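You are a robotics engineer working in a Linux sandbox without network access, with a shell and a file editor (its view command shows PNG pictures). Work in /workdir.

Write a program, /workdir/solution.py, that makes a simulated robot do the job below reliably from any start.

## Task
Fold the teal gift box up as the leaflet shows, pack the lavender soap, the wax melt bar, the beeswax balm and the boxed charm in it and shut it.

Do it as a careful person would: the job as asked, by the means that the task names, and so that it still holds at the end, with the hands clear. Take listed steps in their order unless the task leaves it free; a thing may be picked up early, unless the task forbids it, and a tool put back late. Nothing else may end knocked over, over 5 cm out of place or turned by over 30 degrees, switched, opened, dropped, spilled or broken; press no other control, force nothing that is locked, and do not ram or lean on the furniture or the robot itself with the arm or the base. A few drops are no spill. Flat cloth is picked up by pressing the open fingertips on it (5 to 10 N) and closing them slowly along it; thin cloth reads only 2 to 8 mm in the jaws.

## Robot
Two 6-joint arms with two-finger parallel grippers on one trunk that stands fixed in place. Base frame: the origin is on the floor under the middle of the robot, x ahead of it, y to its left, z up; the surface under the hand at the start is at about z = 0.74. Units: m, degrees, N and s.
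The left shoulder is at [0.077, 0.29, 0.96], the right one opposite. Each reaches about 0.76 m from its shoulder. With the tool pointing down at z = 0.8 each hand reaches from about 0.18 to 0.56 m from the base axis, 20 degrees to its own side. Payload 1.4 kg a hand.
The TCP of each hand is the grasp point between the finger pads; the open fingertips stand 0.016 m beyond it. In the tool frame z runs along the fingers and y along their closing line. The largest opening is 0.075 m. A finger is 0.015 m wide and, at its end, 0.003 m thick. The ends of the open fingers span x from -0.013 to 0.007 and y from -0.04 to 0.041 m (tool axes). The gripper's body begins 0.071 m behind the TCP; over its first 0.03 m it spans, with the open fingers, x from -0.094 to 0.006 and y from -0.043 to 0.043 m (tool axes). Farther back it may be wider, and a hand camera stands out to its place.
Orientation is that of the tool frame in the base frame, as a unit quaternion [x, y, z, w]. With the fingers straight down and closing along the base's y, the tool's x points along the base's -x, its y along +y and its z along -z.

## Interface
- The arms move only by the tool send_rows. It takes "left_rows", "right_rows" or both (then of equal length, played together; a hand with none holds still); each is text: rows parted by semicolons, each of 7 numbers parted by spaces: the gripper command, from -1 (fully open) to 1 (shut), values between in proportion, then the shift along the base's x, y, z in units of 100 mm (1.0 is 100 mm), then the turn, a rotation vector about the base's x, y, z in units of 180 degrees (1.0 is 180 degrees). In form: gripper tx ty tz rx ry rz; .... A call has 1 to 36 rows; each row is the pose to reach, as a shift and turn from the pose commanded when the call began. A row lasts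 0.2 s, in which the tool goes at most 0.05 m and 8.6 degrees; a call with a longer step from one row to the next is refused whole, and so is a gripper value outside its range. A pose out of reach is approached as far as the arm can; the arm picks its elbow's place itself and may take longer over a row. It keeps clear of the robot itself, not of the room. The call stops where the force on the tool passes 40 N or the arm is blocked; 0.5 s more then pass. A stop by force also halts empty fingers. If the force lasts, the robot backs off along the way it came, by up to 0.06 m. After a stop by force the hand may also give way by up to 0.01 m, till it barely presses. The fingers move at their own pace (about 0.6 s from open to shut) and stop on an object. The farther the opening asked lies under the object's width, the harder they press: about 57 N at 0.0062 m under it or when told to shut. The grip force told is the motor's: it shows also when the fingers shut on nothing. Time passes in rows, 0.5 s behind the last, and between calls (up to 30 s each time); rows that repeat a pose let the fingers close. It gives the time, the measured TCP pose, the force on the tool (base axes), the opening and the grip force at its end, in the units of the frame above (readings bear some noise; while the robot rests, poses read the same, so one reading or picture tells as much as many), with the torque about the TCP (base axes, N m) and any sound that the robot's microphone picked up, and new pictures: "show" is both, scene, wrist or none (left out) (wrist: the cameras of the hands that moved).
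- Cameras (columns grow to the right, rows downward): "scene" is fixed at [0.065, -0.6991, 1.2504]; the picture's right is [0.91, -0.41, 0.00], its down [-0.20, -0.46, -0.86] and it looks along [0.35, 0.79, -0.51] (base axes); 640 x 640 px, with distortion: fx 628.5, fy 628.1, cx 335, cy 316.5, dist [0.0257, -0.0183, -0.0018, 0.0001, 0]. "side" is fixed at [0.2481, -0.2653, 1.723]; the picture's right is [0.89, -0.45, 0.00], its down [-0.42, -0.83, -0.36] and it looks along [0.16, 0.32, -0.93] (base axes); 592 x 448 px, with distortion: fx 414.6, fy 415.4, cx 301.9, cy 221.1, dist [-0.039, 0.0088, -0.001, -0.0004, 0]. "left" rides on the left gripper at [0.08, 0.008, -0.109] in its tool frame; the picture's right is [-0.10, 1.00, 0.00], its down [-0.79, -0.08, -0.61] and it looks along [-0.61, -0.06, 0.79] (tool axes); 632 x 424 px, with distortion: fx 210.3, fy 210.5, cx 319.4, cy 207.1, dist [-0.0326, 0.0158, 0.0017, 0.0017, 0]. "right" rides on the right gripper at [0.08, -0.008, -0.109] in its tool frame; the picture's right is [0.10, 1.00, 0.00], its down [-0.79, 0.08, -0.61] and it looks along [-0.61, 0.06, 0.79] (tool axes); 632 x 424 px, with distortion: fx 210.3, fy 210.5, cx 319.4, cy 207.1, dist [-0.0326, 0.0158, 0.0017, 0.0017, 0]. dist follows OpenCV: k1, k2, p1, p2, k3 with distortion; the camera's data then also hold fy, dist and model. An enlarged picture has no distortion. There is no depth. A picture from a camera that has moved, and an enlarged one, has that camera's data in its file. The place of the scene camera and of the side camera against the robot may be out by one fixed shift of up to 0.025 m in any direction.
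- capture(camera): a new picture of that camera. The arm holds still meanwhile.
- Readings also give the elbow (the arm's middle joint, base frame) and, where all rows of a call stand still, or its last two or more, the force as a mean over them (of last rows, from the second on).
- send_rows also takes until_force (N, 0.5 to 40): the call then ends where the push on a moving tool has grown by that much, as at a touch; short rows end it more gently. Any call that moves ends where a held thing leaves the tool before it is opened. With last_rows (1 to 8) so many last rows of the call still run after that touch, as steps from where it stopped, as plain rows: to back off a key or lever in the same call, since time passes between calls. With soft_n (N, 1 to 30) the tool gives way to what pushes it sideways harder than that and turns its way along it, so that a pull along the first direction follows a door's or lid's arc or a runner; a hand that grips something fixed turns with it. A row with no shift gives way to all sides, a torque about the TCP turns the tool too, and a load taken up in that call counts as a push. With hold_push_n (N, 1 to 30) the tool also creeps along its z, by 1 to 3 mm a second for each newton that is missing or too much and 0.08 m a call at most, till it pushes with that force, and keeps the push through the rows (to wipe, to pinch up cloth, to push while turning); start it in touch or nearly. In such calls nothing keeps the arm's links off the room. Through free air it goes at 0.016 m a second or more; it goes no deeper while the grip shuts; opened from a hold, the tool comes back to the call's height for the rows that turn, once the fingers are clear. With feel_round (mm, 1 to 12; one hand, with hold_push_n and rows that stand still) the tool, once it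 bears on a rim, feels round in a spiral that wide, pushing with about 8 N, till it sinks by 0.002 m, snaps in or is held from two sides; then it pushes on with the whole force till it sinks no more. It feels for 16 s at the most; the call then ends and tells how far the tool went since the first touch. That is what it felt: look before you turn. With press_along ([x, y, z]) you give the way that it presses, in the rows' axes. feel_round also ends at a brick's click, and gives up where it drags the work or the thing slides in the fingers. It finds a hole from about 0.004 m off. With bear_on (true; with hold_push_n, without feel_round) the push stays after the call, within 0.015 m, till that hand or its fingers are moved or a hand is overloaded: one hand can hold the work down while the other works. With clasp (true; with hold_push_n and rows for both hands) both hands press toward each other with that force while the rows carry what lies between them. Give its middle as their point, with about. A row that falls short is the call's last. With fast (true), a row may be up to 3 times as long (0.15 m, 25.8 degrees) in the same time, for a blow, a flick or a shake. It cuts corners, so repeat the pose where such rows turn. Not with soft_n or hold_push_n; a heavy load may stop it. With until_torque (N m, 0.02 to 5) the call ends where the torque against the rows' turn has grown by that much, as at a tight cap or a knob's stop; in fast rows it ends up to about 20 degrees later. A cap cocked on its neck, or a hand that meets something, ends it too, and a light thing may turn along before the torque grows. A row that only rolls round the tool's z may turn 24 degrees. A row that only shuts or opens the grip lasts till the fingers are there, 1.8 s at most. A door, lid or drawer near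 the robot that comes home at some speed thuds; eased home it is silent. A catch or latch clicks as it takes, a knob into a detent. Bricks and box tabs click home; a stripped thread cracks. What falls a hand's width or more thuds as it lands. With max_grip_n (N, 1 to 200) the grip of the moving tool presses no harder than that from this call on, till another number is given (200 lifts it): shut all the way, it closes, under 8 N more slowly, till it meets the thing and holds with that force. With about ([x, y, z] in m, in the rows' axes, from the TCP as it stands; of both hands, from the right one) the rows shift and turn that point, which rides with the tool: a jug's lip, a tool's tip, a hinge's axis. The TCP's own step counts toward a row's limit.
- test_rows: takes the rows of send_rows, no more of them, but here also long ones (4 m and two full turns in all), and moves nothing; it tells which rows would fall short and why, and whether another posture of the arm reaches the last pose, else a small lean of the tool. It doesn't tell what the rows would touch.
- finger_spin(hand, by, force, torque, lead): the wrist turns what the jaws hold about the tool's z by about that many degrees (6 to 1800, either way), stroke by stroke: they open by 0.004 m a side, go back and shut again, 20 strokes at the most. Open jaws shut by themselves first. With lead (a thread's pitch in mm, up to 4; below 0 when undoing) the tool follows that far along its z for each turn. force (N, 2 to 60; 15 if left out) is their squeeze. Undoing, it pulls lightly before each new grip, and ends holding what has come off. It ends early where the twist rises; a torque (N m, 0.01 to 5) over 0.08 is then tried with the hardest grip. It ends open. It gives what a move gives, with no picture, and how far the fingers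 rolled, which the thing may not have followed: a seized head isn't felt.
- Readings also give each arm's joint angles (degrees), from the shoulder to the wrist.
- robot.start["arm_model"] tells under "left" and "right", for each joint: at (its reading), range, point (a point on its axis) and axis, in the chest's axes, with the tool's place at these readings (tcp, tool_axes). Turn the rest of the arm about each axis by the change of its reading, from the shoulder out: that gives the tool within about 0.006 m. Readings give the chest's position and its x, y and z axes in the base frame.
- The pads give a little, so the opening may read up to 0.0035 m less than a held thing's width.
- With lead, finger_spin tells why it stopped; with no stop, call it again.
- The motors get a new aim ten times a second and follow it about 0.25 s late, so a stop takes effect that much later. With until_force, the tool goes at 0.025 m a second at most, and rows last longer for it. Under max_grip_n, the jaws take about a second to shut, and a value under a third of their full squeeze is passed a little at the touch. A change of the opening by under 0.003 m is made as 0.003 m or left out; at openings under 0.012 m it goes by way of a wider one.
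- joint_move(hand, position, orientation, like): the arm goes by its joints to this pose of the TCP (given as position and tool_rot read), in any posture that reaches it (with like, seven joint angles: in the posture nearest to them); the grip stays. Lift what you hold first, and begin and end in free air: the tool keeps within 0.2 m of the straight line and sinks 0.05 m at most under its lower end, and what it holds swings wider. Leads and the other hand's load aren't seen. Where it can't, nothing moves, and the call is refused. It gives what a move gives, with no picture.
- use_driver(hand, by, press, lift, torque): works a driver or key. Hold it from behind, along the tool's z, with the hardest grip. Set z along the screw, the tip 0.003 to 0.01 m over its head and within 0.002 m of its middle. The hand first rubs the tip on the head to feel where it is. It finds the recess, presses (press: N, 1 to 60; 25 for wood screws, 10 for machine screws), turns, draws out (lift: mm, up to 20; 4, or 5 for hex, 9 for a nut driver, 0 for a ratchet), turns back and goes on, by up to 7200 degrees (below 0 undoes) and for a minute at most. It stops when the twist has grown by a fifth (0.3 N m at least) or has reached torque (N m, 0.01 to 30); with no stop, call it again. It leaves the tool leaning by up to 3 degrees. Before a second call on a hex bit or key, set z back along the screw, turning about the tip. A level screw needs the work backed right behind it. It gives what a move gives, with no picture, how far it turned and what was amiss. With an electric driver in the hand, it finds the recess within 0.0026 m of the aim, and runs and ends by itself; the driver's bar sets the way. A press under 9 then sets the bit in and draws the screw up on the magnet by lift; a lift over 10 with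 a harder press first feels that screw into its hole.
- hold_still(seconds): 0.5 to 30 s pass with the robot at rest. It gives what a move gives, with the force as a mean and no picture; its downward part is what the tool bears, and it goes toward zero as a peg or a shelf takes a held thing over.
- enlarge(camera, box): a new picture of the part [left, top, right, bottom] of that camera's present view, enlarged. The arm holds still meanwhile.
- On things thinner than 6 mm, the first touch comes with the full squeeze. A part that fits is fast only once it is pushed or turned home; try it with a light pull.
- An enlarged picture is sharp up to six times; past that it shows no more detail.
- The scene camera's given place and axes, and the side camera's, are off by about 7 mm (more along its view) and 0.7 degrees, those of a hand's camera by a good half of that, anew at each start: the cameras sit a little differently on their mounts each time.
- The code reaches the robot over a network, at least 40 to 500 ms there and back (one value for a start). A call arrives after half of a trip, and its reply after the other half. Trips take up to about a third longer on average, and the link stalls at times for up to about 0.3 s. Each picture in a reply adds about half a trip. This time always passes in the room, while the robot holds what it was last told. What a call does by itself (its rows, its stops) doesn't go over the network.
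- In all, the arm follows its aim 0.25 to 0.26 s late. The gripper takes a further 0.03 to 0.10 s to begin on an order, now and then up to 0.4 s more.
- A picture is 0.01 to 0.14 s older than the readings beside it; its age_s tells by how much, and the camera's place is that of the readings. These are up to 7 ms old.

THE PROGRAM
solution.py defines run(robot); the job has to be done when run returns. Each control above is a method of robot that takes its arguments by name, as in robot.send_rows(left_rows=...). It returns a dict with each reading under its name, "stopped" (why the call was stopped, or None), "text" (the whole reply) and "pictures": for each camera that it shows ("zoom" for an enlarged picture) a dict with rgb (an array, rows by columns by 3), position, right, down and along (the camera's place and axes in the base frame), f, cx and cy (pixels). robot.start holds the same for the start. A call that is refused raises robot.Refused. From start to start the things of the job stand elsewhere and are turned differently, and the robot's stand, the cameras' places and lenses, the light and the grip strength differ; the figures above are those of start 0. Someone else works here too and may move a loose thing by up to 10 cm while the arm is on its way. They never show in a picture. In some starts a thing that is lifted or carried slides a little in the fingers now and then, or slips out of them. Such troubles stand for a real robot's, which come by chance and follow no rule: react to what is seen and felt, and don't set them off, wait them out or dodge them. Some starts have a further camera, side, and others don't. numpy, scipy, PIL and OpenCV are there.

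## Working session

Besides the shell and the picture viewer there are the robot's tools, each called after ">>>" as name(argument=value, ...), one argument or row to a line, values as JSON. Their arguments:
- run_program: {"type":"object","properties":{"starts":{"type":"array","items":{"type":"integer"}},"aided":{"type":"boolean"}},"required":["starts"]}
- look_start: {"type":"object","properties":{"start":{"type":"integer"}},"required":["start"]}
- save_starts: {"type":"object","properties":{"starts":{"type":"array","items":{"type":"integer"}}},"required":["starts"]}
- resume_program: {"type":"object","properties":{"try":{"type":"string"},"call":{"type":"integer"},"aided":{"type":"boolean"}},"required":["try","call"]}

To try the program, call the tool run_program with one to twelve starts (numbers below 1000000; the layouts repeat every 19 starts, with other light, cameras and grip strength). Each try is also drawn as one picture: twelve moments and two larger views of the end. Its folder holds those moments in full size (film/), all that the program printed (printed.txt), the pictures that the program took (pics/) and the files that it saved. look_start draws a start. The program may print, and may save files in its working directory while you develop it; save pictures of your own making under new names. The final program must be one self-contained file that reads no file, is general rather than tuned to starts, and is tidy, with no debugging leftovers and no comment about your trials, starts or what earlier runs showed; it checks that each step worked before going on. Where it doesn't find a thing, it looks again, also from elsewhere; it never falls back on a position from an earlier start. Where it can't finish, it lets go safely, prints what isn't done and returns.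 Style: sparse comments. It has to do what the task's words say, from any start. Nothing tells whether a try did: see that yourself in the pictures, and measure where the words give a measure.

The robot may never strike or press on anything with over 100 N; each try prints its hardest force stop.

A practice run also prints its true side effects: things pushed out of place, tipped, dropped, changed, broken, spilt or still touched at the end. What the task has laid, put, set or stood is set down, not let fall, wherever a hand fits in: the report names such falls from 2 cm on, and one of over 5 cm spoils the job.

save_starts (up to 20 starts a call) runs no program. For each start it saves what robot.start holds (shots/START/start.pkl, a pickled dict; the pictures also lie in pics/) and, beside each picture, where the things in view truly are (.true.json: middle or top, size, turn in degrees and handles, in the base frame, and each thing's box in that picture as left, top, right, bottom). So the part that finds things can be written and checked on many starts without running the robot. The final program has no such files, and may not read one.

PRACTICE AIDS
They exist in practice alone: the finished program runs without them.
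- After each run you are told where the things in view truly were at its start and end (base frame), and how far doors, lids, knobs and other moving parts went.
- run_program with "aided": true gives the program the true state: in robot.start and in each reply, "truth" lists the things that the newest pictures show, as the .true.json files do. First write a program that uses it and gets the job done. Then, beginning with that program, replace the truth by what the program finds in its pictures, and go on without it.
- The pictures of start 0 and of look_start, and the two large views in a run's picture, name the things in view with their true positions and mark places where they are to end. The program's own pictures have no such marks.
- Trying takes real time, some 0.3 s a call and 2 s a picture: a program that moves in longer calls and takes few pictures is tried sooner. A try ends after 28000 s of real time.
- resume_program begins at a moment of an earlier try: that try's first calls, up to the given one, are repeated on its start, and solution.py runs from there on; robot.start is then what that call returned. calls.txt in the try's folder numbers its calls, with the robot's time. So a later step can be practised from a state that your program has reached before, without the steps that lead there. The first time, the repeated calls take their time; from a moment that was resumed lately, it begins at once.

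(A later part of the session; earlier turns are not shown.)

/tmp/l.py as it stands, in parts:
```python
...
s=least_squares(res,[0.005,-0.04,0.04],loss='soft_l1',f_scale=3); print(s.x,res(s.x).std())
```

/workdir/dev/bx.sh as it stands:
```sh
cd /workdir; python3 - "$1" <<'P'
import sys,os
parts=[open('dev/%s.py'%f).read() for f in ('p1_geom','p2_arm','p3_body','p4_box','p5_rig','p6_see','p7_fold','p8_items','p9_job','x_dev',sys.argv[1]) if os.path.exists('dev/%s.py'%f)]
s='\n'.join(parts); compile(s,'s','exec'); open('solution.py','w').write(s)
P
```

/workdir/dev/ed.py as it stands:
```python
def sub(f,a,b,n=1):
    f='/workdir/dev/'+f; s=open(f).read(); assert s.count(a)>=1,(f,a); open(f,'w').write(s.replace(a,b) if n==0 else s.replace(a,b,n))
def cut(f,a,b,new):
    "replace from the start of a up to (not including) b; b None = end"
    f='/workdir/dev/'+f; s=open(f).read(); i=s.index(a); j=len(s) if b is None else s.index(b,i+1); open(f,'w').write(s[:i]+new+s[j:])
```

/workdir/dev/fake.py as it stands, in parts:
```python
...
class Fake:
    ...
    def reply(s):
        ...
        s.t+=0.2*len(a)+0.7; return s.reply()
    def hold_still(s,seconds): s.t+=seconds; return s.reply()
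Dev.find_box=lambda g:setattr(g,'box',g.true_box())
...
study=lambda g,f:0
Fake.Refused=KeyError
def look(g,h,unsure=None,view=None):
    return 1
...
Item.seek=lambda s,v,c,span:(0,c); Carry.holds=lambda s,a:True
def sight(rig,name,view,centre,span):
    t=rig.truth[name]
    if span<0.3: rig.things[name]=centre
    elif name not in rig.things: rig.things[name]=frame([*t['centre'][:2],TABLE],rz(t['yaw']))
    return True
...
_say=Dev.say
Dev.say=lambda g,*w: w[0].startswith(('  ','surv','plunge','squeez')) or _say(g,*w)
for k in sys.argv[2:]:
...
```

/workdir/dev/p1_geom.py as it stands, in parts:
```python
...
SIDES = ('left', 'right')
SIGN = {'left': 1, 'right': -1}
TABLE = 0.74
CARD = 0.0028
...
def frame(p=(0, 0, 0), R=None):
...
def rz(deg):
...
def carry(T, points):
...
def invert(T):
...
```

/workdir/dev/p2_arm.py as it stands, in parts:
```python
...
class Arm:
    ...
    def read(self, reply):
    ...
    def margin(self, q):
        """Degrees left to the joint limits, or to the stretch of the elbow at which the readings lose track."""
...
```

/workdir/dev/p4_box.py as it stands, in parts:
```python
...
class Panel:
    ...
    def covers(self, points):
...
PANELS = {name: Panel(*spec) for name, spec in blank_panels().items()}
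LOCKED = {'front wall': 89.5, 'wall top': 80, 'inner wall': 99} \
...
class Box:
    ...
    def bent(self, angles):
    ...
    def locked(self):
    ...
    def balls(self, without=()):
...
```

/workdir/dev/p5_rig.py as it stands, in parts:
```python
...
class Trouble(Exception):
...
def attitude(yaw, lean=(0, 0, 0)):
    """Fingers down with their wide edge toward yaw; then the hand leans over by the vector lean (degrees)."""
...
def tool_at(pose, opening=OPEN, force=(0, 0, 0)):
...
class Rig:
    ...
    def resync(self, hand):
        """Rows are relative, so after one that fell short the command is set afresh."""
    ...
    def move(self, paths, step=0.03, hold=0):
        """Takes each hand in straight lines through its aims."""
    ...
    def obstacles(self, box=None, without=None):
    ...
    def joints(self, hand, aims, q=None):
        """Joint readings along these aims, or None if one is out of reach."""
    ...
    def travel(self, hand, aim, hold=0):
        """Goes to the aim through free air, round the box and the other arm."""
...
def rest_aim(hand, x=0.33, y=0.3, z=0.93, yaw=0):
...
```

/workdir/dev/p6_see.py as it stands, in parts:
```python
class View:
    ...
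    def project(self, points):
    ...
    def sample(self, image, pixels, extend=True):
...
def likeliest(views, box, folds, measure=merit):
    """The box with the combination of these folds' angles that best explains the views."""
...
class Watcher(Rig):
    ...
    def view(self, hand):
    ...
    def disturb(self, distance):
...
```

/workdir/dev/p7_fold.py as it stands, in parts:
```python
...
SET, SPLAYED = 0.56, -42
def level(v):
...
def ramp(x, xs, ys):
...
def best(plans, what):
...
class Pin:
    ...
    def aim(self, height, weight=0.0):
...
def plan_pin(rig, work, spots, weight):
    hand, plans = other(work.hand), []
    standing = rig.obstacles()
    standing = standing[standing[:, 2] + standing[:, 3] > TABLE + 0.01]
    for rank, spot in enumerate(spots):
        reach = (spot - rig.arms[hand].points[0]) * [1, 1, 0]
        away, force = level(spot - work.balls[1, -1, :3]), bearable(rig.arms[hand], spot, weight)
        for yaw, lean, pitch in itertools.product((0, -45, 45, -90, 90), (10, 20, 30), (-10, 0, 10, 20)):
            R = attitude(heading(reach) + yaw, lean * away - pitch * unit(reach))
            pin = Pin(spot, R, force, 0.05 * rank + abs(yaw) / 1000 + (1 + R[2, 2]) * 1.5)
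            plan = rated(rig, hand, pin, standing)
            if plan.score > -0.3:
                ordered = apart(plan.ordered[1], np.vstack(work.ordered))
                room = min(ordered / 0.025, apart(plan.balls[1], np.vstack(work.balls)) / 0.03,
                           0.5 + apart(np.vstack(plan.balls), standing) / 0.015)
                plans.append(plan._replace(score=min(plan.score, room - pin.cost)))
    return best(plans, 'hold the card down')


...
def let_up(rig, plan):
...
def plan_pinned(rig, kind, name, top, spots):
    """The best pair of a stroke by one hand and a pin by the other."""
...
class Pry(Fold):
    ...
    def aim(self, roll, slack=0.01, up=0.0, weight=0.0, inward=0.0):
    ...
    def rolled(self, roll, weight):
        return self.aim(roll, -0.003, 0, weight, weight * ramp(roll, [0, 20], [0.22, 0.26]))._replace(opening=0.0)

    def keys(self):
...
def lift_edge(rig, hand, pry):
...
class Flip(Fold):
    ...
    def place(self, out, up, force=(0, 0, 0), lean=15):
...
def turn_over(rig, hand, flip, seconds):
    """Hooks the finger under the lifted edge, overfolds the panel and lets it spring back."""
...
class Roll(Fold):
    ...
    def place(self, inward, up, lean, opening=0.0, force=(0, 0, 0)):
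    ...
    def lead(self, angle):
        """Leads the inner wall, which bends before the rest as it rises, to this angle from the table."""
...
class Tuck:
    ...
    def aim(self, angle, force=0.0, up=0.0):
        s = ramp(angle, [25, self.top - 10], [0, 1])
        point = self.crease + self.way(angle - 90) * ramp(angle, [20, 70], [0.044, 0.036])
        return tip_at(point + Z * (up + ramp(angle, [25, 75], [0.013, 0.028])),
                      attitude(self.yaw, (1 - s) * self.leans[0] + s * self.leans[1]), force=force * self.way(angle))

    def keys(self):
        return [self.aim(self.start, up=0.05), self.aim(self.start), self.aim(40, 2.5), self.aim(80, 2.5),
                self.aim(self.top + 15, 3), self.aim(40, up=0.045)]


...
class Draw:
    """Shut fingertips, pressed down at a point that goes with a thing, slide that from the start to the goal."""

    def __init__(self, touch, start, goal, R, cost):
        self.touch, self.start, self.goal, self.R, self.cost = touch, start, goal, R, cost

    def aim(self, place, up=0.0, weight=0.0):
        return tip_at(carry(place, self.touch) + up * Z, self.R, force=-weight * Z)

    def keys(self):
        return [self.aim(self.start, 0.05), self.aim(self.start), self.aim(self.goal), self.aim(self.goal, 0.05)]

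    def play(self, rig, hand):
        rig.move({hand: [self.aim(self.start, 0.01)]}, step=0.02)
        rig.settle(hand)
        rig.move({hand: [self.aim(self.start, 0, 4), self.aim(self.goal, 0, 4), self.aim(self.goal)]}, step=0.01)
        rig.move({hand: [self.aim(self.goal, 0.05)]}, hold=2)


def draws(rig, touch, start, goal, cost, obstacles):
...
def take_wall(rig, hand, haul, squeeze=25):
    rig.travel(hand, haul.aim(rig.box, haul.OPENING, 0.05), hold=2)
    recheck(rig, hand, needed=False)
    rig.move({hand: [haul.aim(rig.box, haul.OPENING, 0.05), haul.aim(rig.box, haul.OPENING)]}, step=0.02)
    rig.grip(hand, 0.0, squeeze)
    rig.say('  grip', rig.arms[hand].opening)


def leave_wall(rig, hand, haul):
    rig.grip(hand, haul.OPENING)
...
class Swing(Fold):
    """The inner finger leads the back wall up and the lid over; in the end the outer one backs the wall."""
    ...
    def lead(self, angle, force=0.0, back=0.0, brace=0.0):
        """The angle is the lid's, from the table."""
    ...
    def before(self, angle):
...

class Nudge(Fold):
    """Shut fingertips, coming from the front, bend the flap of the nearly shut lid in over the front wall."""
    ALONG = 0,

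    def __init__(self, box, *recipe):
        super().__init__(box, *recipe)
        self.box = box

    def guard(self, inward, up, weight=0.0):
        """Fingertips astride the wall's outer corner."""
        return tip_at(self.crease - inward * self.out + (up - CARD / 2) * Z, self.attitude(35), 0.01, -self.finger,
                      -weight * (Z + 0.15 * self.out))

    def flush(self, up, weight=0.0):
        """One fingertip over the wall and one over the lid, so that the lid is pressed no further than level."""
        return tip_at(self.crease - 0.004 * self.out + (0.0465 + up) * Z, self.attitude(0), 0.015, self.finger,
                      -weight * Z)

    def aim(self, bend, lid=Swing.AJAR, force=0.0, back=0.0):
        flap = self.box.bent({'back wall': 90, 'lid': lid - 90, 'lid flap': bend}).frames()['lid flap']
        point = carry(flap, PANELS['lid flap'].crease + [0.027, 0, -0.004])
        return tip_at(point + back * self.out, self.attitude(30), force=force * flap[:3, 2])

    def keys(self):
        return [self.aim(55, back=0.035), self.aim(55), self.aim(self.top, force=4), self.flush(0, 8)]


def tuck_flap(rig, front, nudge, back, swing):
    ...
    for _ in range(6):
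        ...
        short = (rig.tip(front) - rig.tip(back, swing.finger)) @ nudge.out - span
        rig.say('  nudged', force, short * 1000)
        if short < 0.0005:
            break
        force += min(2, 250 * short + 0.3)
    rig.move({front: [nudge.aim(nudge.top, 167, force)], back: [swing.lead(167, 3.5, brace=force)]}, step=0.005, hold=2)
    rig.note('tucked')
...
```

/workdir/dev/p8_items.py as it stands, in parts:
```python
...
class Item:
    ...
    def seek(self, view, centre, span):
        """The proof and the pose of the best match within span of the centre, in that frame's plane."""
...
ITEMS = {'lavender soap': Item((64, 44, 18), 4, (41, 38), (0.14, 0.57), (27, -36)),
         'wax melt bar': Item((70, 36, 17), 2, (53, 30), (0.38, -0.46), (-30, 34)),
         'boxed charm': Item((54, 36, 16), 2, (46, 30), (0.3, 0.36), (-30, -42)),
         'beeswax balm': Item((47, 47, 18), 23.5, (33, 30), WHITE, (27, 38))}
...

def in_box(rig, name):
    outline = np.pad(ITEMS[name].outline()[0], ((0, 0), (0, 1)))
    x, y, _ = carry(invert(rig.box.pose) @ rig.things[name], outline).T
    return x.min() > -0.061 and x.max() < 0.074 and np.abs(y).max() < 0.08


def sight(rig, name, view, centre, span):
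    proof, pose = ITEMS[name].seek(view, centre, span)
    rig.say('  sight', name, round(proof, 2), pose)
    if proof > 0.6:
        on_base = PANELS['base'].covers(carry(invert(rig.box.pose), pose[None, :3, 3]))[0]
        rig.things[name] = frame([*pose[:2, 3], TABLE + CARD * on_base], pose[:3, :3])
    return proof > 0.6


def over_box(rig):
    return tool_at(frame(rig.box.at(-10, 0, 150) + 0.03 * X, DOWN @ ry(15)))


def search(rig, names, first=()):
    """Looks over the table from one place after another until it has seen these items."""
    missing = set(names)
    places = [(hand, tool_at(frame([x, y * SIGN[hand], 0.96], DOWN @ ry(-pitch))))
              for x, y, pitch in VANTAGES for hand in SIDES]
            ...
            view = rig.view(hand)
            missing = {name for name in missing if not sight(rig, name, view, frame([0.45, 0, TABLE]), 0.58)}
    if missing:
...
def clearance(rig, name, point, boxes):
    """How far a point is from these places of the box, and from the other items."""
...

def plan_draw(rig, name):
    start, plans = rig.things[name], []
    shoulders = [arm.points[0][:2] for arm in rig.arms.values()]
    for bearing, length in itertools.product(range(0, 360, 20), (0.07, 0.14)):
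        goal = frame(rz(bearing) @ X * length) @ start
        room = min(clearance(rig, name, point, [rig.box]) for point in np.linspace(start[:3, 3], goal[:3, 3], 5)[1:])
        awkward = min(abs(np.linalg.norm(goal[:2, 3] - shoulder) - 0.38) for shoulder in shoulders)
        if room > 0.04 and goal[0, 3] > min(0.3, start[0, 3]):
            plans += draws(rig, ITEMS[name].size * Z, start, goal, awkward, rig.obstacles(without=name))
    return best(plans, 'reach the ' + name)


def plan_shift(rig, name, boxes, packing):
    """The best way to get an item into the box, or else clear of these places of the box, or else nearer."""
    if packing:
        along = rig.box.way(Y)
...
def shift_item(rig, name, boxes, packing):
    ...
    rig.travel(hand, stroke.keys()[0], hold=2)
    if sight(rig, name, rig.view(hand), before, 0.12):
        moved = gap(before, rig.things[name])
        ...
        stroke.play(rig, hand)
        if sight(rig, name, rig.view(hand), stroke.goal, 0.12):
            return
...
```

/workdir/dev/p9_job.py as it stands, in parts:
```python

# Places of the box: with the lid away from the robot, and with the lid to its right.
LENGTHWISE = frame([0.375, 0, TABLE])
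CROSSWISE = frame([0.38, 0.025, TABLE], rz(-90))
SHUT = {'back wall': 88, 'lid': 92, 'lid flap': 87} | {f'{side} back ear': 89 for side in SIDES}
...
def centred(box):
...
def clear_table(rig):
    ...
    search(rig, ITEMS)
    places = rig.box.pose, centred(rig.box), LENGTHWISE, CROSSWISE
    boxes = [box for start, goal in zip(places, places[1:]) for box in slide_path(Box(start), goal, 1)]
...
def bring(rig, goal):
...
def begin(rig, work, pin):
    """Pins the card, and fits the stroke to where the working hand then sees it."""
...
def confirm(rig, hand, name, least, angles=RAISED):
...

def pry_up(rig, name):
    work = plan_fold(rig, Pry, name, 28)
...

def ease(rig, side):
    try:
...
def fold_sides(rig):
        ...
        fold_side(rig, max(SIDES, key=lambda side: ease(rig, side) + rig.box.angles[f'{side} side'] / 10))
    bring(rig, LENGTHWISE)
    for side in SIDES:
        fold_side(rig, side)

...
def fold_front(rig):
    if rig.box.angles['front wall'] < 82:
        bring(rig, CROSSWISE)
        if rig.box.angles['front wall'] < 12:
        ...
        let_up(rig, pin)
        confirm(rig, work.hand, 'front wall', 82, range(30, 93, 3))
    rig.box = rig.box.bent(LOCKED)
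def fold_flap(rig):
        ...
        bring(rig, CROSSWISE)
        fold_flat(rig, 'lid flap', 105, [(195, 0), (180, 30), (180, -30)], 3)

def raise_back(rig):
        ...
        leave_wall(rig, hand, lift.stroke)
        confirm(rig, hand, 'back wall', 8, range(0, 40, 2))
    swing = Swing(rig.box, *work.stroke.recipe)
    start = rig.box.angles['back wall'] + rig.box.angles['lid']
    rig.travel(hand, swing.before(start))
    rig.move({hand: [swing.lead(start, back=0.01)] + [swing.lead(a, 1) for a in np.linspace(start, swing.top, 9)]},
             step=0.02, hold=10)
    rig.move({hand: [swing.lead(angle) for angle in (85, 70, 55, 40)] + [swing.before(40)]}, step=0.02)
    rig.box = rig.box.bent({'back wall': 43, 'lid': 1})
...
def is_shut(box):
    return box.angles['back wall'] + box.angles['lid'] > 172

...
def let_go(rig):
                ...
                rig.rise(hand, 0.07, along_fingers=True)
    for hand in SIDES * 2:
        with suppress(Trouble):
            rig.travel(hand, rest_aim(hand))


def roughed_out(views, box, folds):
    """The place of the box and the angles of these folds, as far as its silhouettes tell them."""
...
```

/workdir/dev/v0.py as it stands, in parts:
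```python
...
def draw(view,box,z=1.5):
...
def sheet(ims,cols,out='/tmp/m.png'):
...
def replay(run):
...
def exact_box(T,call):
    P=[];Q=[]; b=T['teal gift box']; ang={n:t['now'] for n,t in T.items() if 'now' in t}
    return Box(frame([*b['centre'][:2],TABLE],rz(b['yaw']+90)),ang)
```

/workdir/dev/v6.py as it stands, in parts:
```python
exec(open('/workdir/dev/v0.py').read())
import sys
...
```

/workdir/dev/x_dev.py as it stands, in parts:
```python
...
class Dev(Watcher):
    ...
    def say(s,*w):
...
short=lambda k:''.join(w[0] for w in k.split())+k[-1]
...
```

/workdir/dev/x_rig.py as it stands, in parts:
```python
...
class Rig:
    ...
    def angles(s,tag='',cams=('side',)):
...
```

View /tmp/m.png

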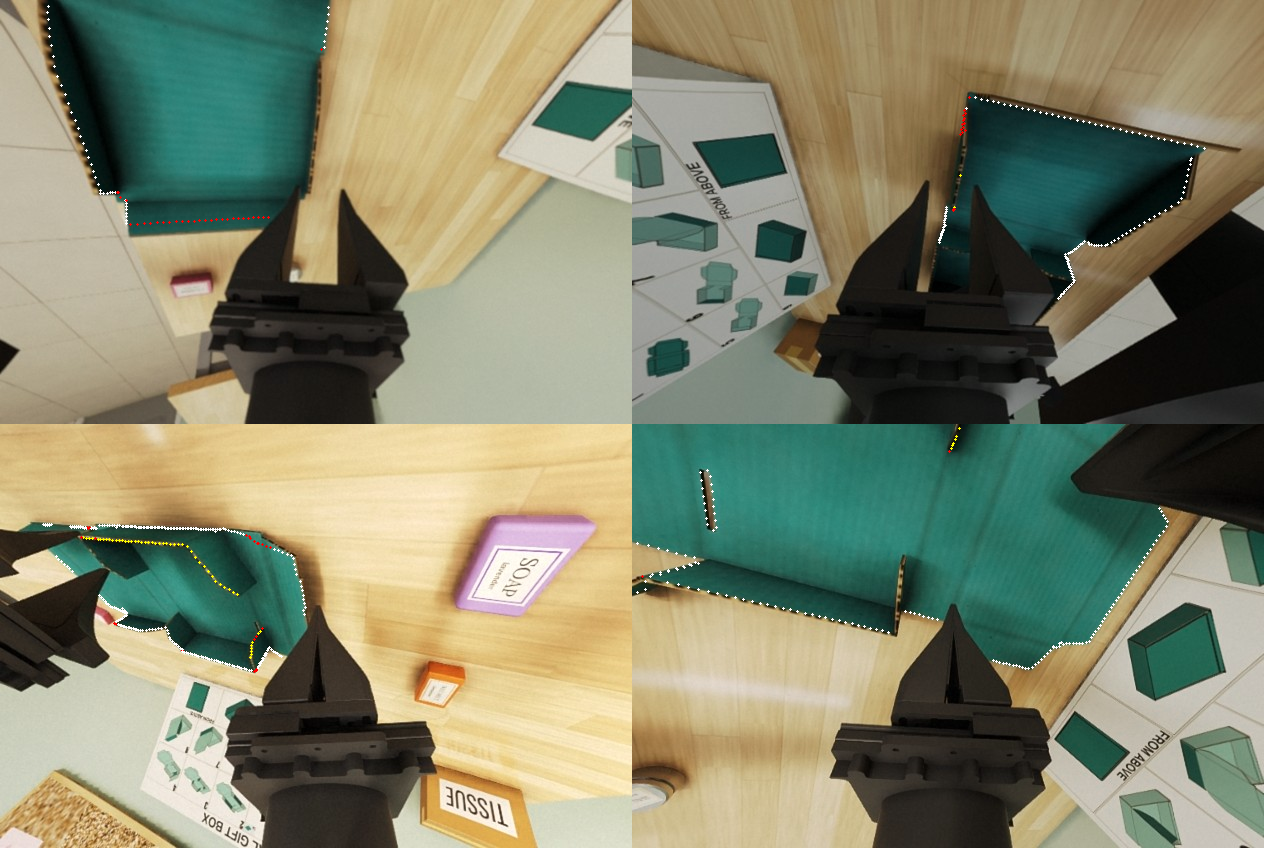

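```bash
cd /workdir/dev; cat > /tmp/e.py <<'E'
import sys; sys.path.insert(0,'/workdir/dev')
from ed import *
sub('p7_fold.py',"""        return self.aim(roll, -0.003, 0, weight, weight * ramp(roll, [0, 20], [0.22, 0.26]))._replace(opening=0.0)
""","""        inward = 3 + weight * ramp(roll, [0, 20], [0.22, 0.26])
        return self.aim(roll, -0.003, 0, weight, inward)._replace(opening=0.0)
""")
sub('p7_fold.py',"""        s = ramp(angle, [25, self.top - 10], [0, 1])
        point = self.crease + self.way(angle - 90) * ramp(angle, [20, 70], [0.044, 0.036])
""","""        s = ramp(angle, [50, self.top - 5], [0, 1])
        point = self.crease + self.way(angle - 90) * ramp(angle, [45, 85], [0.044, 0.036])
""")
sub('p7_fold.py',"self.aim(self.start), self.aim(40, 2.5), self.aim(80, 2.5),","self.aim(self.start), self.aim(50, 2.5), self.aim(80, 2.5),")
sub('p7_fold.py',"""    rig.say('  grip', rig.arms[hand].opening)
""","""    rig.say('  grip', rig.arms[hand].opening)
    if rig.arms[hand].opening < 0.0008:
        raise Trouble('the fingers have missed the card')
""")
sub('p7_fold.py','''"""Shut fingertips, pressed down at a point that goes with a thing, slide that from the start to the goal."""''','''"""Shut fingertips, set down on or behind a thing, slide it from the start to the goal."""''')
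sub('p7_fold.py',"""        rig.say('  nudged', force, short * 1000)
""","""        rig.say('  nudged', force, short * 1000)
        if abs(short) > 0.025:
            raise Trouble('the flap is not between the hands')
""")
# items
cut('p8_items.py',"def in_box","def over_box",'''def in_box(rig, name):
    outline = np.pad(ITEMS[name].outline()[0], ((0, 0), (0, 1)))
    x, y, _ = carry(invert(rig.box.pose) @ rig.things[name], outline).T
    return x.min() > -0.061 and x.max() < 0.074 and np.abs(y).max() < 0.08


def sight(rig, name, view, span):
    """Seeks an item round its last place. Among the others in the box it stands out less than on the table."""
    last = rig.things.get(name)
    searches = [(frame([0.45, 0, TABLE]) if span > 0.3 else last, span, 0.6)]
    if last is not None and in_box(rig, name):
        searches.append((last, 0.014, 0.4))
    for centre, reach, least in searches:
        proof, pose = ITEMS[name].seek(view, centre, reach)
        rig.say('  sight', name, round(proof, 2), pose)
        if proof > least:
            on_base = PANELS['base'].covers(carry(invert(rig.box.pose), pose[None, :3, 3]))[0]
            rig.things[name] = frame([*pose[:2, 3], TABLE + CARD * on_base], pose[:3, :3])
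            return True
    return False


''')
sub('p8_items.py',"sight(rig, name, view, frame([0.45, 0, TABLE]), 0.58)","sight(rig, name, view, 0.58)")
sub('p8_items.py',"sight(rig, name, rig.view(hand), before, 0.12)","sight(rig, name, rig.view(hand), 0.12)")
sub('p8_items.py',"""        if sight(rig, name, rig.view(hand), stroke.goal, 0.12):""","""        rig.things[name] = stroke.goal
        if sight(rig, name, rig.view(hand), 0.12):""")
cut('p8_items.py',"def plan_draw","def plan_shift",'''def plan_draw(rig, name):
    """For an item that lies too far or too near to be gripped: a push from behind it."""
    start, plans = rig.things[name], []
    shoulders = [arm.points[0][:2] for arm in rig.arms.values()]
    for bearing, length in itertools.product(range(0, 360, 20), (0.07, 0.11)):
        goal, way = frame(rz(bearing) @ X * length) @ start, start[:3, :3].T @ rz(bearing) @ X
        room = min(clearance(rig, name, point, [rig.box]) for point in np.linspace(start[:3, 3], goal[:3, 3], 5)[1:])
        awkward = min(abs(np.linalg.norm(goal[:2, 3] - shoulder) - 0.38) for shoulder in shoulders)
        if room > 0.04 and goal[0, 3] > min(0.3, start[0, 3]):
            touch = 0.008 * Z - way * (0.012 + (ITEMS[name].outline()[0] @ way[:2]).max())
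            plans += draws(rig, touch, start, goal, awkward, rig.obstacles(without=name))
    return best(plans, 'reach the ' + name)


''')
# job
sub('p9_job.py',"""# Places of the box: with the lid away from the robot, and with the lid to its right.
LENGTHWISE = frame([0.375, 0, TABLE])
""","""# Places of the box: with the lid away from the robot, the same but nearer, and with the lid to its right.
LENGTHWISE = frame([0.375, 0, TABLE])
NEARER = frame([0.335, 0, TABLE])
""")
sub('p9_job.py',"centred(rig.box), LENGTHWISE, CROSSWISE","centred(rig.box), LENGTHWISE, NEARER, CROSSWISE")
cut('p9_job.py',"def pry_up","def ease",'''def pry_up(rig, name, spots):
    work, pin = plan_pinned(rig, Pry, name, 28, spots)
    rig.plans('pry ' + name, work, pin)
    lift_edge(rig, work.hand, begin(rig, work, pin))
    rig.box = rig.box.bent({name: 12})
    confirm(rig, work.hand, name, 6, range(0, 30, 2))
    let_up(rig, pin)


def fold_flat(rig, name, top, spots, seconds, follow=None):
    """Overfolds a panel that lies on the table, so that it stays up; the spots to hold go from near to far."""
    if rig.box.angles[name] < 14:
        pry_up(rig, name, spots[1:])
    work, pin = plan_pinned(rig, Flip, name, top, spots[:3])
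    rig.plans(name, work, pin)
    turn_over(rig, work.hand, begin(rig, work, pin), seconds)
    rig.box = rig.box.bent({name: SET * top} | (follow or {}))
    let_up(rig, pin)
    confirm(rig, work.hand, name, top / 2)


def fold_side(rig, side):
    if rig.box.angles[f'{side} side'] < 78:
        spots = [(x, -SIGN[side] * y) for x, y in ((0, 25), (0, 45), (0, 55), (30, 55), (-30, 55), (100, 60))]
        fold_flat(rig, f'{side} side', 156, spots, 8, {f'{side} {end} ear': SPLAYED for end in ('front', 'back')})


''')
sub('p9_job.py',"""            bring(rig, LENGTHWISE)
            fold_flat(rig, f'{side} lid wing', 168, [(195, -SIGN[side] * y) for y in (5, 20, 35)], 4)
""","""            bring(rig, NEARER)
            fold_flat(rig, f'{side} lid wing', 168, [(195, -SIGN[side] * y) for y in (5, 20, 35, 50, 70)], 4)
""")
sub('p9_job.py',"[(195, 0), (180, 30), (180, -30)], 3)","[(195, 0), (180, 30), (180, -30), (140, 0), (30, 0), (0, 0)], 3)")
sub('p9_job.py',"confirm(rig, work.hand, 'front wall', 82, range(30, 93, 3))","confirm(rig, work.hand, 'front wall', 76, range(30, 93, 3))")
sub('p9_job.py',"    if rig.box.angles['front wall'] < 82:\n","    if not rig.box.locked():\n")
sub('p9_job.py',"""        confirm(rig, hand, 'back wall', 8, range(0, 40, 2))
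    swing = Swing(rig.box, *work.stroke.recipe)
    start = rig.box.angles['back wall'] + rig.box.angles['lid']
    rig.travel(hand, swing.before(start))
    rig.move({hand: [swing.lead(start, back=0.01)] + [swing.lead(a, 1) for a in np.linspace(start, swing.top, 9)]},
             step=0.02, hold=10)
""","""    swing = Swing(rig.box, *work.stroke.recipe)
    lead_lid(rig, hand, swing, swing.top, hold=10)
""")
sub('p9_job.py',"""    start = rig.box.angles['back wall'] + rig.box.angles['lid']
    rig.travel(back, swing.before(start))
    rig.move({back: [swing.lead(start, back=0.01)] + [swing.lead(a, 1) for a in np.linspace(start, 115, 8)]}, step=0.02)
""","""    lead_lid(rig, back, swing, 115)
""")
sub('p7_fold.py',"""class Nudge(Fold):""","""def lead_lid(rig, hand, swing, top, hold=0):
    start = max(10, rig.box.angles['back wall'] + rig.box.angles['lid'] - 8)
    rig.travel(hand, swing.before(start))
    rig.move({hand: [swing.lead(start, back=0.01)] + [swing.lead(a, 1) for a in np.linspace(start, top, 9)]},
             step=0.02, hold=hold)


class Nudge(Fold):""")
sub('p9_job.py',"""    for hand in SIDES * 2:
        with suppress(Trouble):
            rig.travel(hand, rest_aim(hand))
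""","""    for hand in SIDES * 2:
        with suppress(Trouble):
            rig.travel(hand, rest_aim(hand))
            rig.resync(hand)
""")
sub('p9_job.py',"box.angles['lid'] > 172","box.angles['lid'] > 174")
sub('fake.py',"def look(g,h,unsure=None,view=None):","def look(g,view,unsure=None):")
sub('fake.py',"""def sight(rig,name,view,centre,span):
    t=rig.truth[name]
    if span<0.3: rig.things[name]=centre
    elif name""","""def sight(rig,name,view,span):
    t=rig.truth[name]
    if name""")
sub('fake.py',"    def hold_still","    def joint_move(s,**kw): return s.reply()\n    def hold_still")
sub('fake.py',"Fake.Refused=","_tw=take_wall\nFake.Refused=")
sub('fake.py',"'  ','surv'","'  ','haul','surv'")
E
python3 /tmp/e.py && sh bx.sh e16 && (time python3 fake.py 10 0 | grep -v checkpoint | cut -c1-150)
```

```text
===== 0
14 shift lavender soap left Carry 0.72 [0.33 0.48 0.74]
24 shift boxed charm right Carry 0.96 [ 0.33 -0.43  0.74]
34 shift beeswax balm right Carry 0.98 [ 0.48 -0.43  0.74]
44 slide left 1.0 [0.06 0.   0.  ] [ 0.06 -0.    0.    0.    0.    0.  ]
pry left side left 0.96 (0, 1, -5) pin 0.78 22 [  0. -45.] [ 0.19  0.43 -0.88]
left side left 1.0 (0, 1, 8) pin 0.94 22 [  0. -25.] [-0.15  0.23 -0.96]
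pry right side right 1.0 (0, -1, 8) pin 0.6 21 [100.  60.] [-0.07 -0.49 -0.87]
right side right 1.0 (0, -1, 8) pin 0.93 22 [ 0. 25.] [ 0.05 -0.17 -0.98]
left back ear left 0.87 (-75, array([-10.57,   5.68,   0.  ])) pin 0.81 14 [150. -40.] [ 0.09  0.42 -0.9 ]
left front ear left 0.76 (-120, array([-0.,  0.,  0.])) pin 0.98 14 [ 25. -35.] [-0.05  0.17 -0.98]
right back ear right 0.87 (-75, array([-10.57,  -5.68,   0.  ])) pin 0.81 14 [150.  40.] [ 0.26 -0.33 -0.91]
right front ear right 0.76 (-120, array([-0., -0.,  0.])) pin 0.98 14 [25. 35.] [-0.06 -0.16 -0.98]
pry left lid wing left 0.95 (0, 1, 22) pin 0.71 19 [195. -70.] [ 0.1   0.33 -0.94]
left lid wing left 1.0 (0, 1, 8) pin 0.82 18 [195. -20.] [ 0.22  0.24 -0.94]
pry right lid wing right 0.95 (0, -1, 22) pin 0.3 19 [195.  35.] [ 0.38 -0.61 -0.7 ]
right lid wing right 1.0 (0, -1, 8) pin 0.82 18 [195.  20.] [ 0.2  -0.25 -0.95]
front left 1.0 (0, 1, 8) pin 0.65 22 [30.  0.] [ 0.12  0.49 -0.87]
pry lid flap right 1.0 (0, -1, 8) pin 0.81 22 [30.  0.] [-0.05 -0.22 -0.97]
lid flap right 1.0 (0, -1, 8) pin 0.82 18 [195.   0.] [ 0.13 -0.31 -0.94]
back right 1.0 (0, -1, 8) pin 0.93 14 [0. 0.] [-0.08 -0.16 -0.98]
317 shift lavender soap left Carry 1.0 [ 0.34 -0.    0.74]
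327 shift wax melt bar left Carry 0.91 [0.41 0.06 0.74]
337 shift boxed charm right Carry 1.0 [0.34 0.05 0.74]
348 shift beeswax balm right Carry 1.0 [ 0.42 -0.    0.74]
363 shut left 1.0 ('front wall', 108, 0, 1, 8) ('back wall', 180, 0, -1, 15)
time 857.5999999999993 385 49
real	0m49.683s
user	0m48.583s
sys	0m0.539s
```

```bash
cd /workdir/dev; python3 - <<'E'
from ed import *
sub('p9_job.py',"""            fold_flat(rig, f'{side} lid wing', 168, [(195, -SIGN[side] * y) for y in (5, 20, 35, 50, 70)], 4)
""","""            spots = [(x, -SIGN[side] * y) for x, y in ((195, 5), (195, 20), (195, 35), (195, 68), (130, 68))]
            fold_flat(rig, f'{side} lid wing', 168, spots, 4)
""")
sub('p9_job.py',"pry_up(rig, name, spots[1:])","pry_up(rig, name, spots[2:])")
sub('p9_job.py',"((0, 25), (0, 45), (0, 55), (30, 55), (-30, 55), (100, 60))]","((0, 25), (0, 45), (0, 55), (-45, 55), (105, 65))]")
sub('p9_job.py',"(180, -30), (140, 0), (30, 0), (0, 0)], 3)","(180, -30), (30, 0), (0, 0)], 3)")
sub('p7_fold.py',"""        away, force = level(""","""        away, force = level(""")
E
sh bx.sh e16; (python3 fake.py 3 1 2 3 4 5 6 7 8 9 > /tmp/f1.txt 2>&1 &); python3 fake.py 3 10 11 12 13 14 15 16 17 18 > /tmp/f2.txt 2>&1; sleep 20; cat /tmp/f1.txt /tmp/f2.txt | grep -E "=====|^pry|Mish|Error|Draw|GAVE" | awk '/=====/{printf "\n%s: ",$2; next} /^pry/{printf "[%s %s %s pin %s] ",$2,$4,$5,$10; next} {printf "{%s} ",$0}' | cut -c1-260
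```

```text
10: [left left 1.0 pin 0.81] [right right 1.0 pin 0.81] 
11: [left left 1.0 pin 0.81] [right right 1.0 pin 0.81] 
12: {24 shift wax melt bar left Draw 0.82 [0.54 0.22 0.74]} [left right 1.0 pin 0.83] [right right 1.0 pin 0.81] 
13: {24 shift wax melt bar left Draw -0.22 [0.26 0.28 0.74]} [left left 0.99 pin 0.75] [right right 1.0 pin 0.81] 
14: [left right 1.0 pin 0.76] [right right 1.0 pin 0.81] 
15: [left left 1.0 pin 0.83] [right right 1.0 pin 0.81] 
16: [left left 1.0 pin 0.69] [right right 1.0 pin 0.81] 
17: [left left 1.0 pin 0.81] [right right 1.0 pin 0.81] 
18: [left left 1.0 pin 0.83] [right right 1.0 pin 0.81] 
```

```bash
cd /workdir/dev; sleep 15; cat /tmp/f1.txt | grep -E "=====|^pry|Mish|Error|Draw|GAVE" | awk '/=====/{printf "\n%s: ",$2; next} /^pry/{printf "[%s %s %s pin %s] ",$2,$4,$5,$10; next} {printf "{%s} ",$0}' | cut -c1-260; echo; cat > r4.py <<'E'
# replays the studies
exec(open('/workdir/dev/v0.py').read())
import sys
for run in sys.argv[1:]:
    groups=[]
    for k,g,r in replay(run):
        if k['unsure'] and len(k['unsure'])>1:
            if not groups or k['call']-groups[-1][-1][0]['call']>8: groups.append([])
            groups[-1].append((k,g,r))
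    for G in groups:
        t0=time.time(); k,g,r=G[0]; folds=k['unsure']; T={}; V=[]
        for kk,gg,rr in G:
            V.append(gg.view(kk['hand'])); V[-1].arm=g.arms[kk['hand']]
            T|={t['name'].replace('teal gift box ',''):t for t in rr.get('truth',[])}
        far=[next((v for v in V if v.arm.side==h),V[0]) for h in SIDES]
        g.box=roughed_out(far,g.box,folds); rough=g.box; g.disturb(0.02)
        fits=[g.look(v,folds) for v in far+[v for v in V if v not in far]]
        for name, angles in [*folds.items()] * 2*any(fits): g.box = likeliest([f.view for f in fits if f], g.box, {name: angles})
        t=T['teal gift box']
        print(run[-7:],k['call'],sum(map(bool,fits)),len(V),np.r_[(g.box.pose[:2,3]-t['centre'][:2])*1000].round(),' '.join('%s=%d>%d>%d/%s'%(short(n),k['box'][1][n],rough.angles[n],g.box.angles[n],round(T[n]['now']) if n in T else '?') for n in folds),round(time.time()-t0))
E
python3 r4.py 066_start2 066_start18 066_start0 | cut -c1-200
```

```text
1: [left left 1.0 pin 0.83] [right right 1.0 pin 0.81] 
2: {24 shift wax melt bar left Draw 0.83 [0.52 0.19 0.74]} {39 shift boxed charm right Draw 0.83 [ 0.52 -0.19  0.74]} [left right 1.0 pin 0.75] [right right 1.0 pin 0.81] 
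3: {44 shift beeswax balm left Draw 0.62 [ 0.62 -0.04  0.74]} [left right 1.0 pin 0.79] [right right 1.0 pin 0.81] 
4: [left left 1.0 pin 0.67] [right right 1.0 pin 0.81] 
5: [left left 1.0 pin 0.81] [right right 1.0 pin 0.81] 
6: [left left 1.0 pin 0.81] [right right 1.0 pin 0.81] 
7: [left left 1.0 pin 0.84] [right right 1.0 pin 0.81] 
8: [left left 1.0 pin 0.85] [right right 1.0 pin 0.81] 
9: [left right 1.0 pin 0.77] [right right 1.0 pin 0.81] 

_start2 298 6 6 [  2. -10.] llwg=4>9>9/4 rlwg=0>0>0/0 10
_start2 479 6 6 [ 1. -6.] bwl=16>0>12/13 ld=1>18>0/-1 11
_start2 650 4 6 [ -49. -200.] bwl=88>36>36/33 ld=92>18>12/7 9
start18 101 6 6 [ 0. -4.] lse=1>9>15/11 rse=0>0>3/0 lfer=0>0>0/0 rfer=0>0>0/0 lber=0>0>0/0 rber=0>0>0/0 12
start18 144 6 6 [ 1. -4.] lse=11>9>15/11 rse=0>0>0/0 lfer=0>0>0/0 rfer=0>0>0/0 lber=0>0>0/0 rber=0>0>0/0 12
start18 175 6 6 [ 1. -4.] lse=4>9>15/11 rse=0>0>3/0 lfer=0>0>0/0 rfer=0>0>0/0 lber=0>0>0/0 rber=0>0>0/0 12
start18 206 6 6 [ 1. -4.] lse=4>9>15/11 rse=0>0>0/0 lfer=0>0>0/0 rfer=0>0>0/0 lber=0>0>0/0 rber=0>0>0/0 12
start18 237 5 5 [ 1. -4.] lse=0>9>15/11 rse=0>0>3/0 lfer=0>0>0/0 rfer=0>0>0/0 lber=0>0>0/0 rber=0>0>0/0 10
start18 404 6 6 [-0. -3.] lfer=79>30>78/79 rfer=-43>3>30/29 lber=87>84>87/87 rber=89>93>99/99 28
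start18 435 6 6 [-1. -4.] lfer=78>30>78/79 rfer=28>12>33/32 lber=86>84>90/87 rber=102>102>99/99 29
start18 476 6 6 [-1. -3.] lfer=78>30>78/79 rfer=31>12>60/60 lber=87>84>87/87 rber=99>102>99/99 29
start18 670 4 4 [-1. -4.] bwl=0>0>0/0 ld=0>0>6/0 7
start18 700 6 6 [ 0. -3.] bwl=16>0>9/10 ld=1>18>3/-1 11
start18 840 8 8 [ 0. -6.] bwl=88>45>15/39 ld=92>90>33/8 12
start18 896 6 10 [ 1. -5.] bwl=88>36>84/53 ld=92>99>48/52 14
start18 943 4 5 [ 1. -2.] bwl=50>81>48/53 ld=30>54>51/52 lfp=17>18>18/-8 12
start18 964 4 4 [-0. -4.] bwl=36>90>39/39 ld=46>45>45/47 lfp=17>18>3/-8 11
start18 1012 6 10 [ 3. -3.] bwl=88>36>81/52 ld=92>99>48/55 15
start18 1070 6 11 [-1. -3.] bwl=88>27>42/41 ld=92>81>48/53 16
start18 1110 0 5 [ -59. -152.] bwl=90>45>45/23 ld=0>81>81/47 lfp=105>108>108/-20 10
start18 1160 1 5 [   8. -175.] bwl=88>81>81/14 ld=92>81>81/47 7
_start0 526 6 6 [-0. -0.] bwl=88>90>90/87 ld=92>90>87/92 11
```

```bash
cd /workdir/dev; grep -E "^(83[0-9]|84[0-9]|89[0-9]|90[0-9]) " ../runs/066_start18/out.txt | cut -c1-70; cat > v7.py <<'E'
exec(open('/workdir/dev/v0.py').read())
import sys
ims=[]
for a in sys.argv[1:]:
  run,c=a.split(':')
  for k,g,r in replay(run):
    if k['call']==int(c):
        v=g.view(k['hand']); ims.append(draw(v,g.box,1))
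sheet(ims,2)
E
python3 v7.py 066_start18:840 066_start18:842 066_start18:896 066_start18:903
```

```text
834 over [0.39, 0.025, 0.741] -180.0 0 
836 flush [0.39, 0.025, 0.741] -180.0 0 
840  look l 130/131 [-1 -4  0] wtp=76/81~4 bwl=60/39~8 ld=90/8~8 lfp=8
842  look l 286/334 [ 1 -5  1] wtp=76/81~4 bwl=94~4 ld=84/8~4 lfp=87/-
844  look l 202/241 [-1 -4  0] wtp=76/81~4 bwl=37~2 ld=10/8~3 lfp=86/-
847  look r 106/106 [-1 -4  0] wtp=76/81~4 bwl=40/39~2 ld=7/8~3 lfp=87
848 studied {'bwl': (39, 39.2), 'ld': (9, 8.2)}
849 mishap [0.384, 0.026, 0.741] 178.0 0 bwl=39 ld=8 lfp=-6
890 over [0.385, 0.022, 0.741] 179.0 0 lfp=-19
892 flush [0.385, 0.023, 0.741] 179.0 0 wtp=83 iwl=95 bwl=90 lfp=1
896  look l 142/143 [ 1 -5  0] wtp=75/84~4 iwl=99/95~4 bwl=51/50~8 ld=
898  look l 316/368 [ 1 -4  0] wtp=75/84~4 iwl=99/95~4 bwl=95~3 ld=83/
900  look l 152/195 [ 0 -4  0] wtp=75/84~4 iwl=99/95~4 bwl=97~1 ld=83/
903  look r 83/94 [ 1 -4  0] wtp=75/84~4 iwl=99/95~4 bwl=94/50~6 ld=99
907  look r 123/143 [ 1 -4  0] wtp=75/84~4 bwl=57/57~3 ld=55/55~3 lfp=
908 studied {'bwl': (57, 57.1), 'ld': (54, 55.0)}
909 mishap [0.385, 0.024, 0.741] 179.0 0 bwl=52 ld=51 lfp=-7
```

View /tmp/m.png

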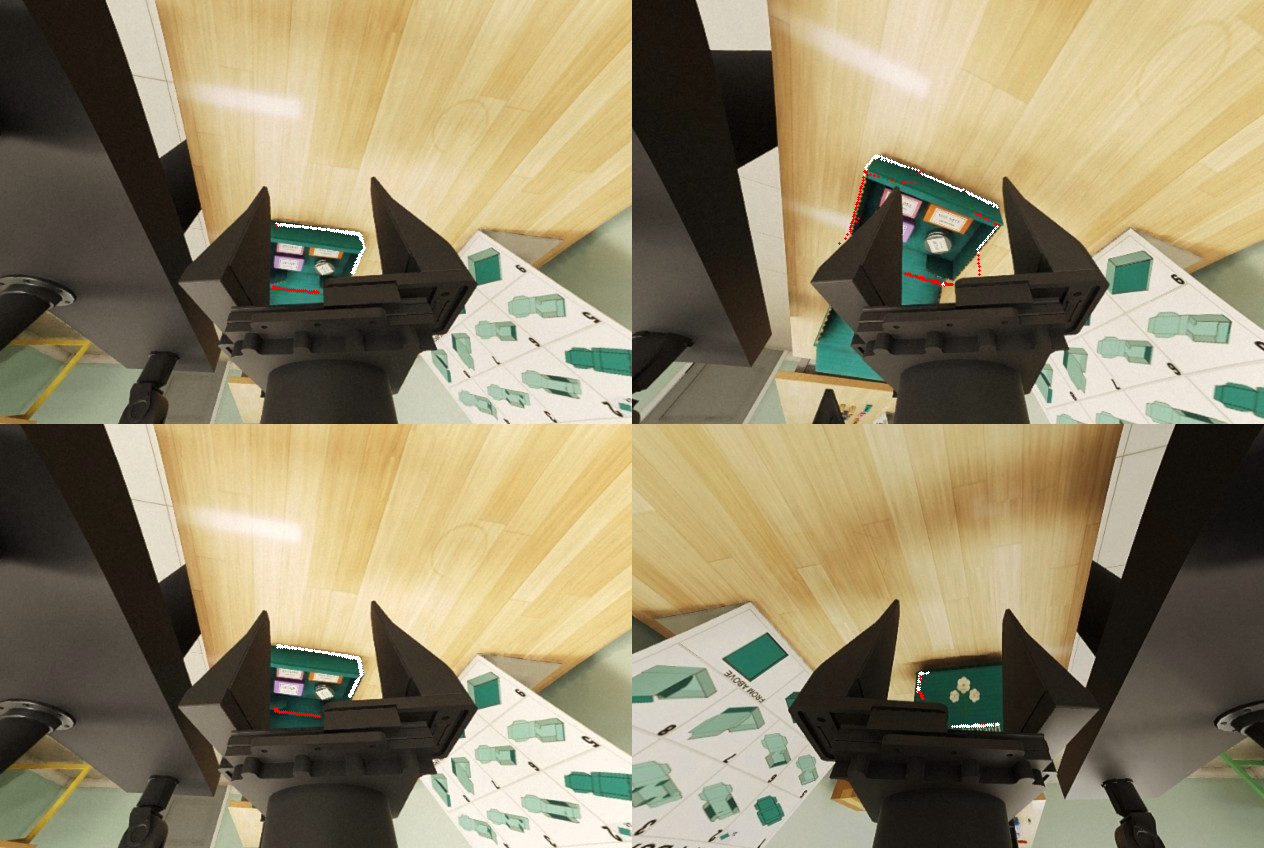

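```bash
cd /workdir/dev; cat > q4.py <<'E'
exec(open('/workdir/dev/v0.py').read())
k,g,r=next(x for x in replay('066_start2') if x[0]['call']==459); g.things={}
v=g.view('left'); own=cv2.dilate(np.float32((v.rgb.max(-1)<70)&(v.teal<0.16)),np.ones((9,9))); own[:180]=0; own[:,:190]=0; own[:,450:]=0
a=g.arms['left']; a.offset[:]=0; a.shift[:]=0; a.local[:]=0
up=LOCKED|{f'{s} lid wing':100 for s in SIDES}|{'lid flap':60}
boxes=[Box(LENGTHWISE,{f'{s} side':88 for s in SIDES}),Box(CROSSWISE)]+[Box(CROSSWISE,up|{'back wall':b,'lid':l}) for b,l in((0,0),(43,0),(55,50),(90,90))]
mir=np.diag([1,-1,1,1.])
P=[b.balls()[::3] for b in boxes]; P+=[p@mir for p in P[1:]]
sweep=np.vstack([Box(CROSSWISE,up|{'back wall':b,'lid':l}).balls() for b in range(0,91,15) for l in range(0,91,30)]); sweep=np.vstack([sweep,sweep@mir])[::4]
low=np.vstack([P[0],P[1],P[1]@mir])
res=[]
for x,y,z,yaw,lean,brg in itertools.product((0.26,0.3,0.35,0.42),(0.08,0.17,0.3,0.36),(0.89,0.95,1.0,1.06),(0,-30,-60,-90),(0,20,35,50),(90,135,180)):
    if lean==0 and brg!=90: continue
    aim=tool_at(frame([x,y,z],attitude(yaw,lean*rz(brg)@X)),0); q=g.joints('left',[aim])
    if not q or a.margin(q[0])<14: continue
    v.pose=aim.pose@a.mount; fr=[]
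    for p in P:
        px=v.project(p[:,:3]); ok=((px>3)&(px<[628,420])).all(1)&(carry(invert(v.pose),p[:,:3])[:,2]>0); ok&=v.sample(own,px[None])[0]<.5; fr.append(ok.mean())
    d=np.linalg.norm(v.pose[:3,3]-[0.4,0,0.77])
    res.append((np.mean(fr),min(fr),g.room('left',q[0],0,sweep),g.room('left',q[0],0,low),d,a.margin(q[0]),x,y,z,yaw,lean,brg))
res=np.array(res)
for name,sel,key in (('safe',res[:,2]>0.04,res[:,0]+res[:,1]-res[:,4]),('near',(res[:,3]>0.05)&(res[:,4]<0.33),res[:,0]+res[:,1]-res[:,4])):
    print(name); print(res[sel][np.argsort(-key[sel])[:8]])
E
python3 q4.py
```

```text
safe
[[  0.99   0.95   0.06   0.2    0.41  18.36   0.35   0.17   1.     0.    50.    90.  ]
 [  0.99   0.96   0.07   0.14   0.44  40.57   0.42   0.3    0.89 -60.    50.   135.  ]
 [  0.99   0.96   0.08   0.15   0.44  30.14   0.26   0.17   1.   -30.    35.   180.  ]
 [  0.98   0.91   0.04   0.18   0.39  26.69   0.3    0.08   1.     0.    20.   135.  ]
 [  0.99   0.92   0.04   0.11   0.41  34.71   0.26   0.17   0.95   0.    35.   135.  ]
 [  0.99   0.95   0.06   0.06   0.44  34.34   0.3    0.3    0.89   0.    35.   135.  ]
 [  0.99   0.95   0.08   0.15   0.44  36.     0.26   0.17   1.     0.    35.   135.  ]
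 [  0.98   0.93   0.06   0.2    0.41  23.64   0.35   0.17   1.   -30.    20.   180.  ]]
near
[[  0.95   0.86  -0.01   0.06   0.3   35.82   0.3    0.08   0.89   0.    35.   135.  ]
 [  0.94   0.84   0.     0.15   0.32  38.43   0.35   0.08   0.95   0.    50.    90.  ]
 [  0.91   0.83  -0.01   0.05   0.3   49.1    0.3    0.08   0.89 -30.    35.   180.  ]
 [  0.9    0.81  -0.01   0.09   0.28  49.17   0.35   0.08   0.89 -30.    20.   135.  ]
 [  0.93   0.8   -0.01   0.06   0.3   40.35   0.3    0.08   0.89 -30.    50.    90.  ]
 [  0.91   0.83   0.01   0.15   0.32  30.23   0.35   0.08   0.95 -30.    20.   180.  ]
 [  0.93   0.8   -0.01   0.11   0.32  45.38   0.42   0.17   0.89 -30.    20.   135.  ]
 [  0.93   0.78  -0.01   0.08   0.3   44.77   0.3    0.08   0.89   0.    20.   180.  ]]
```

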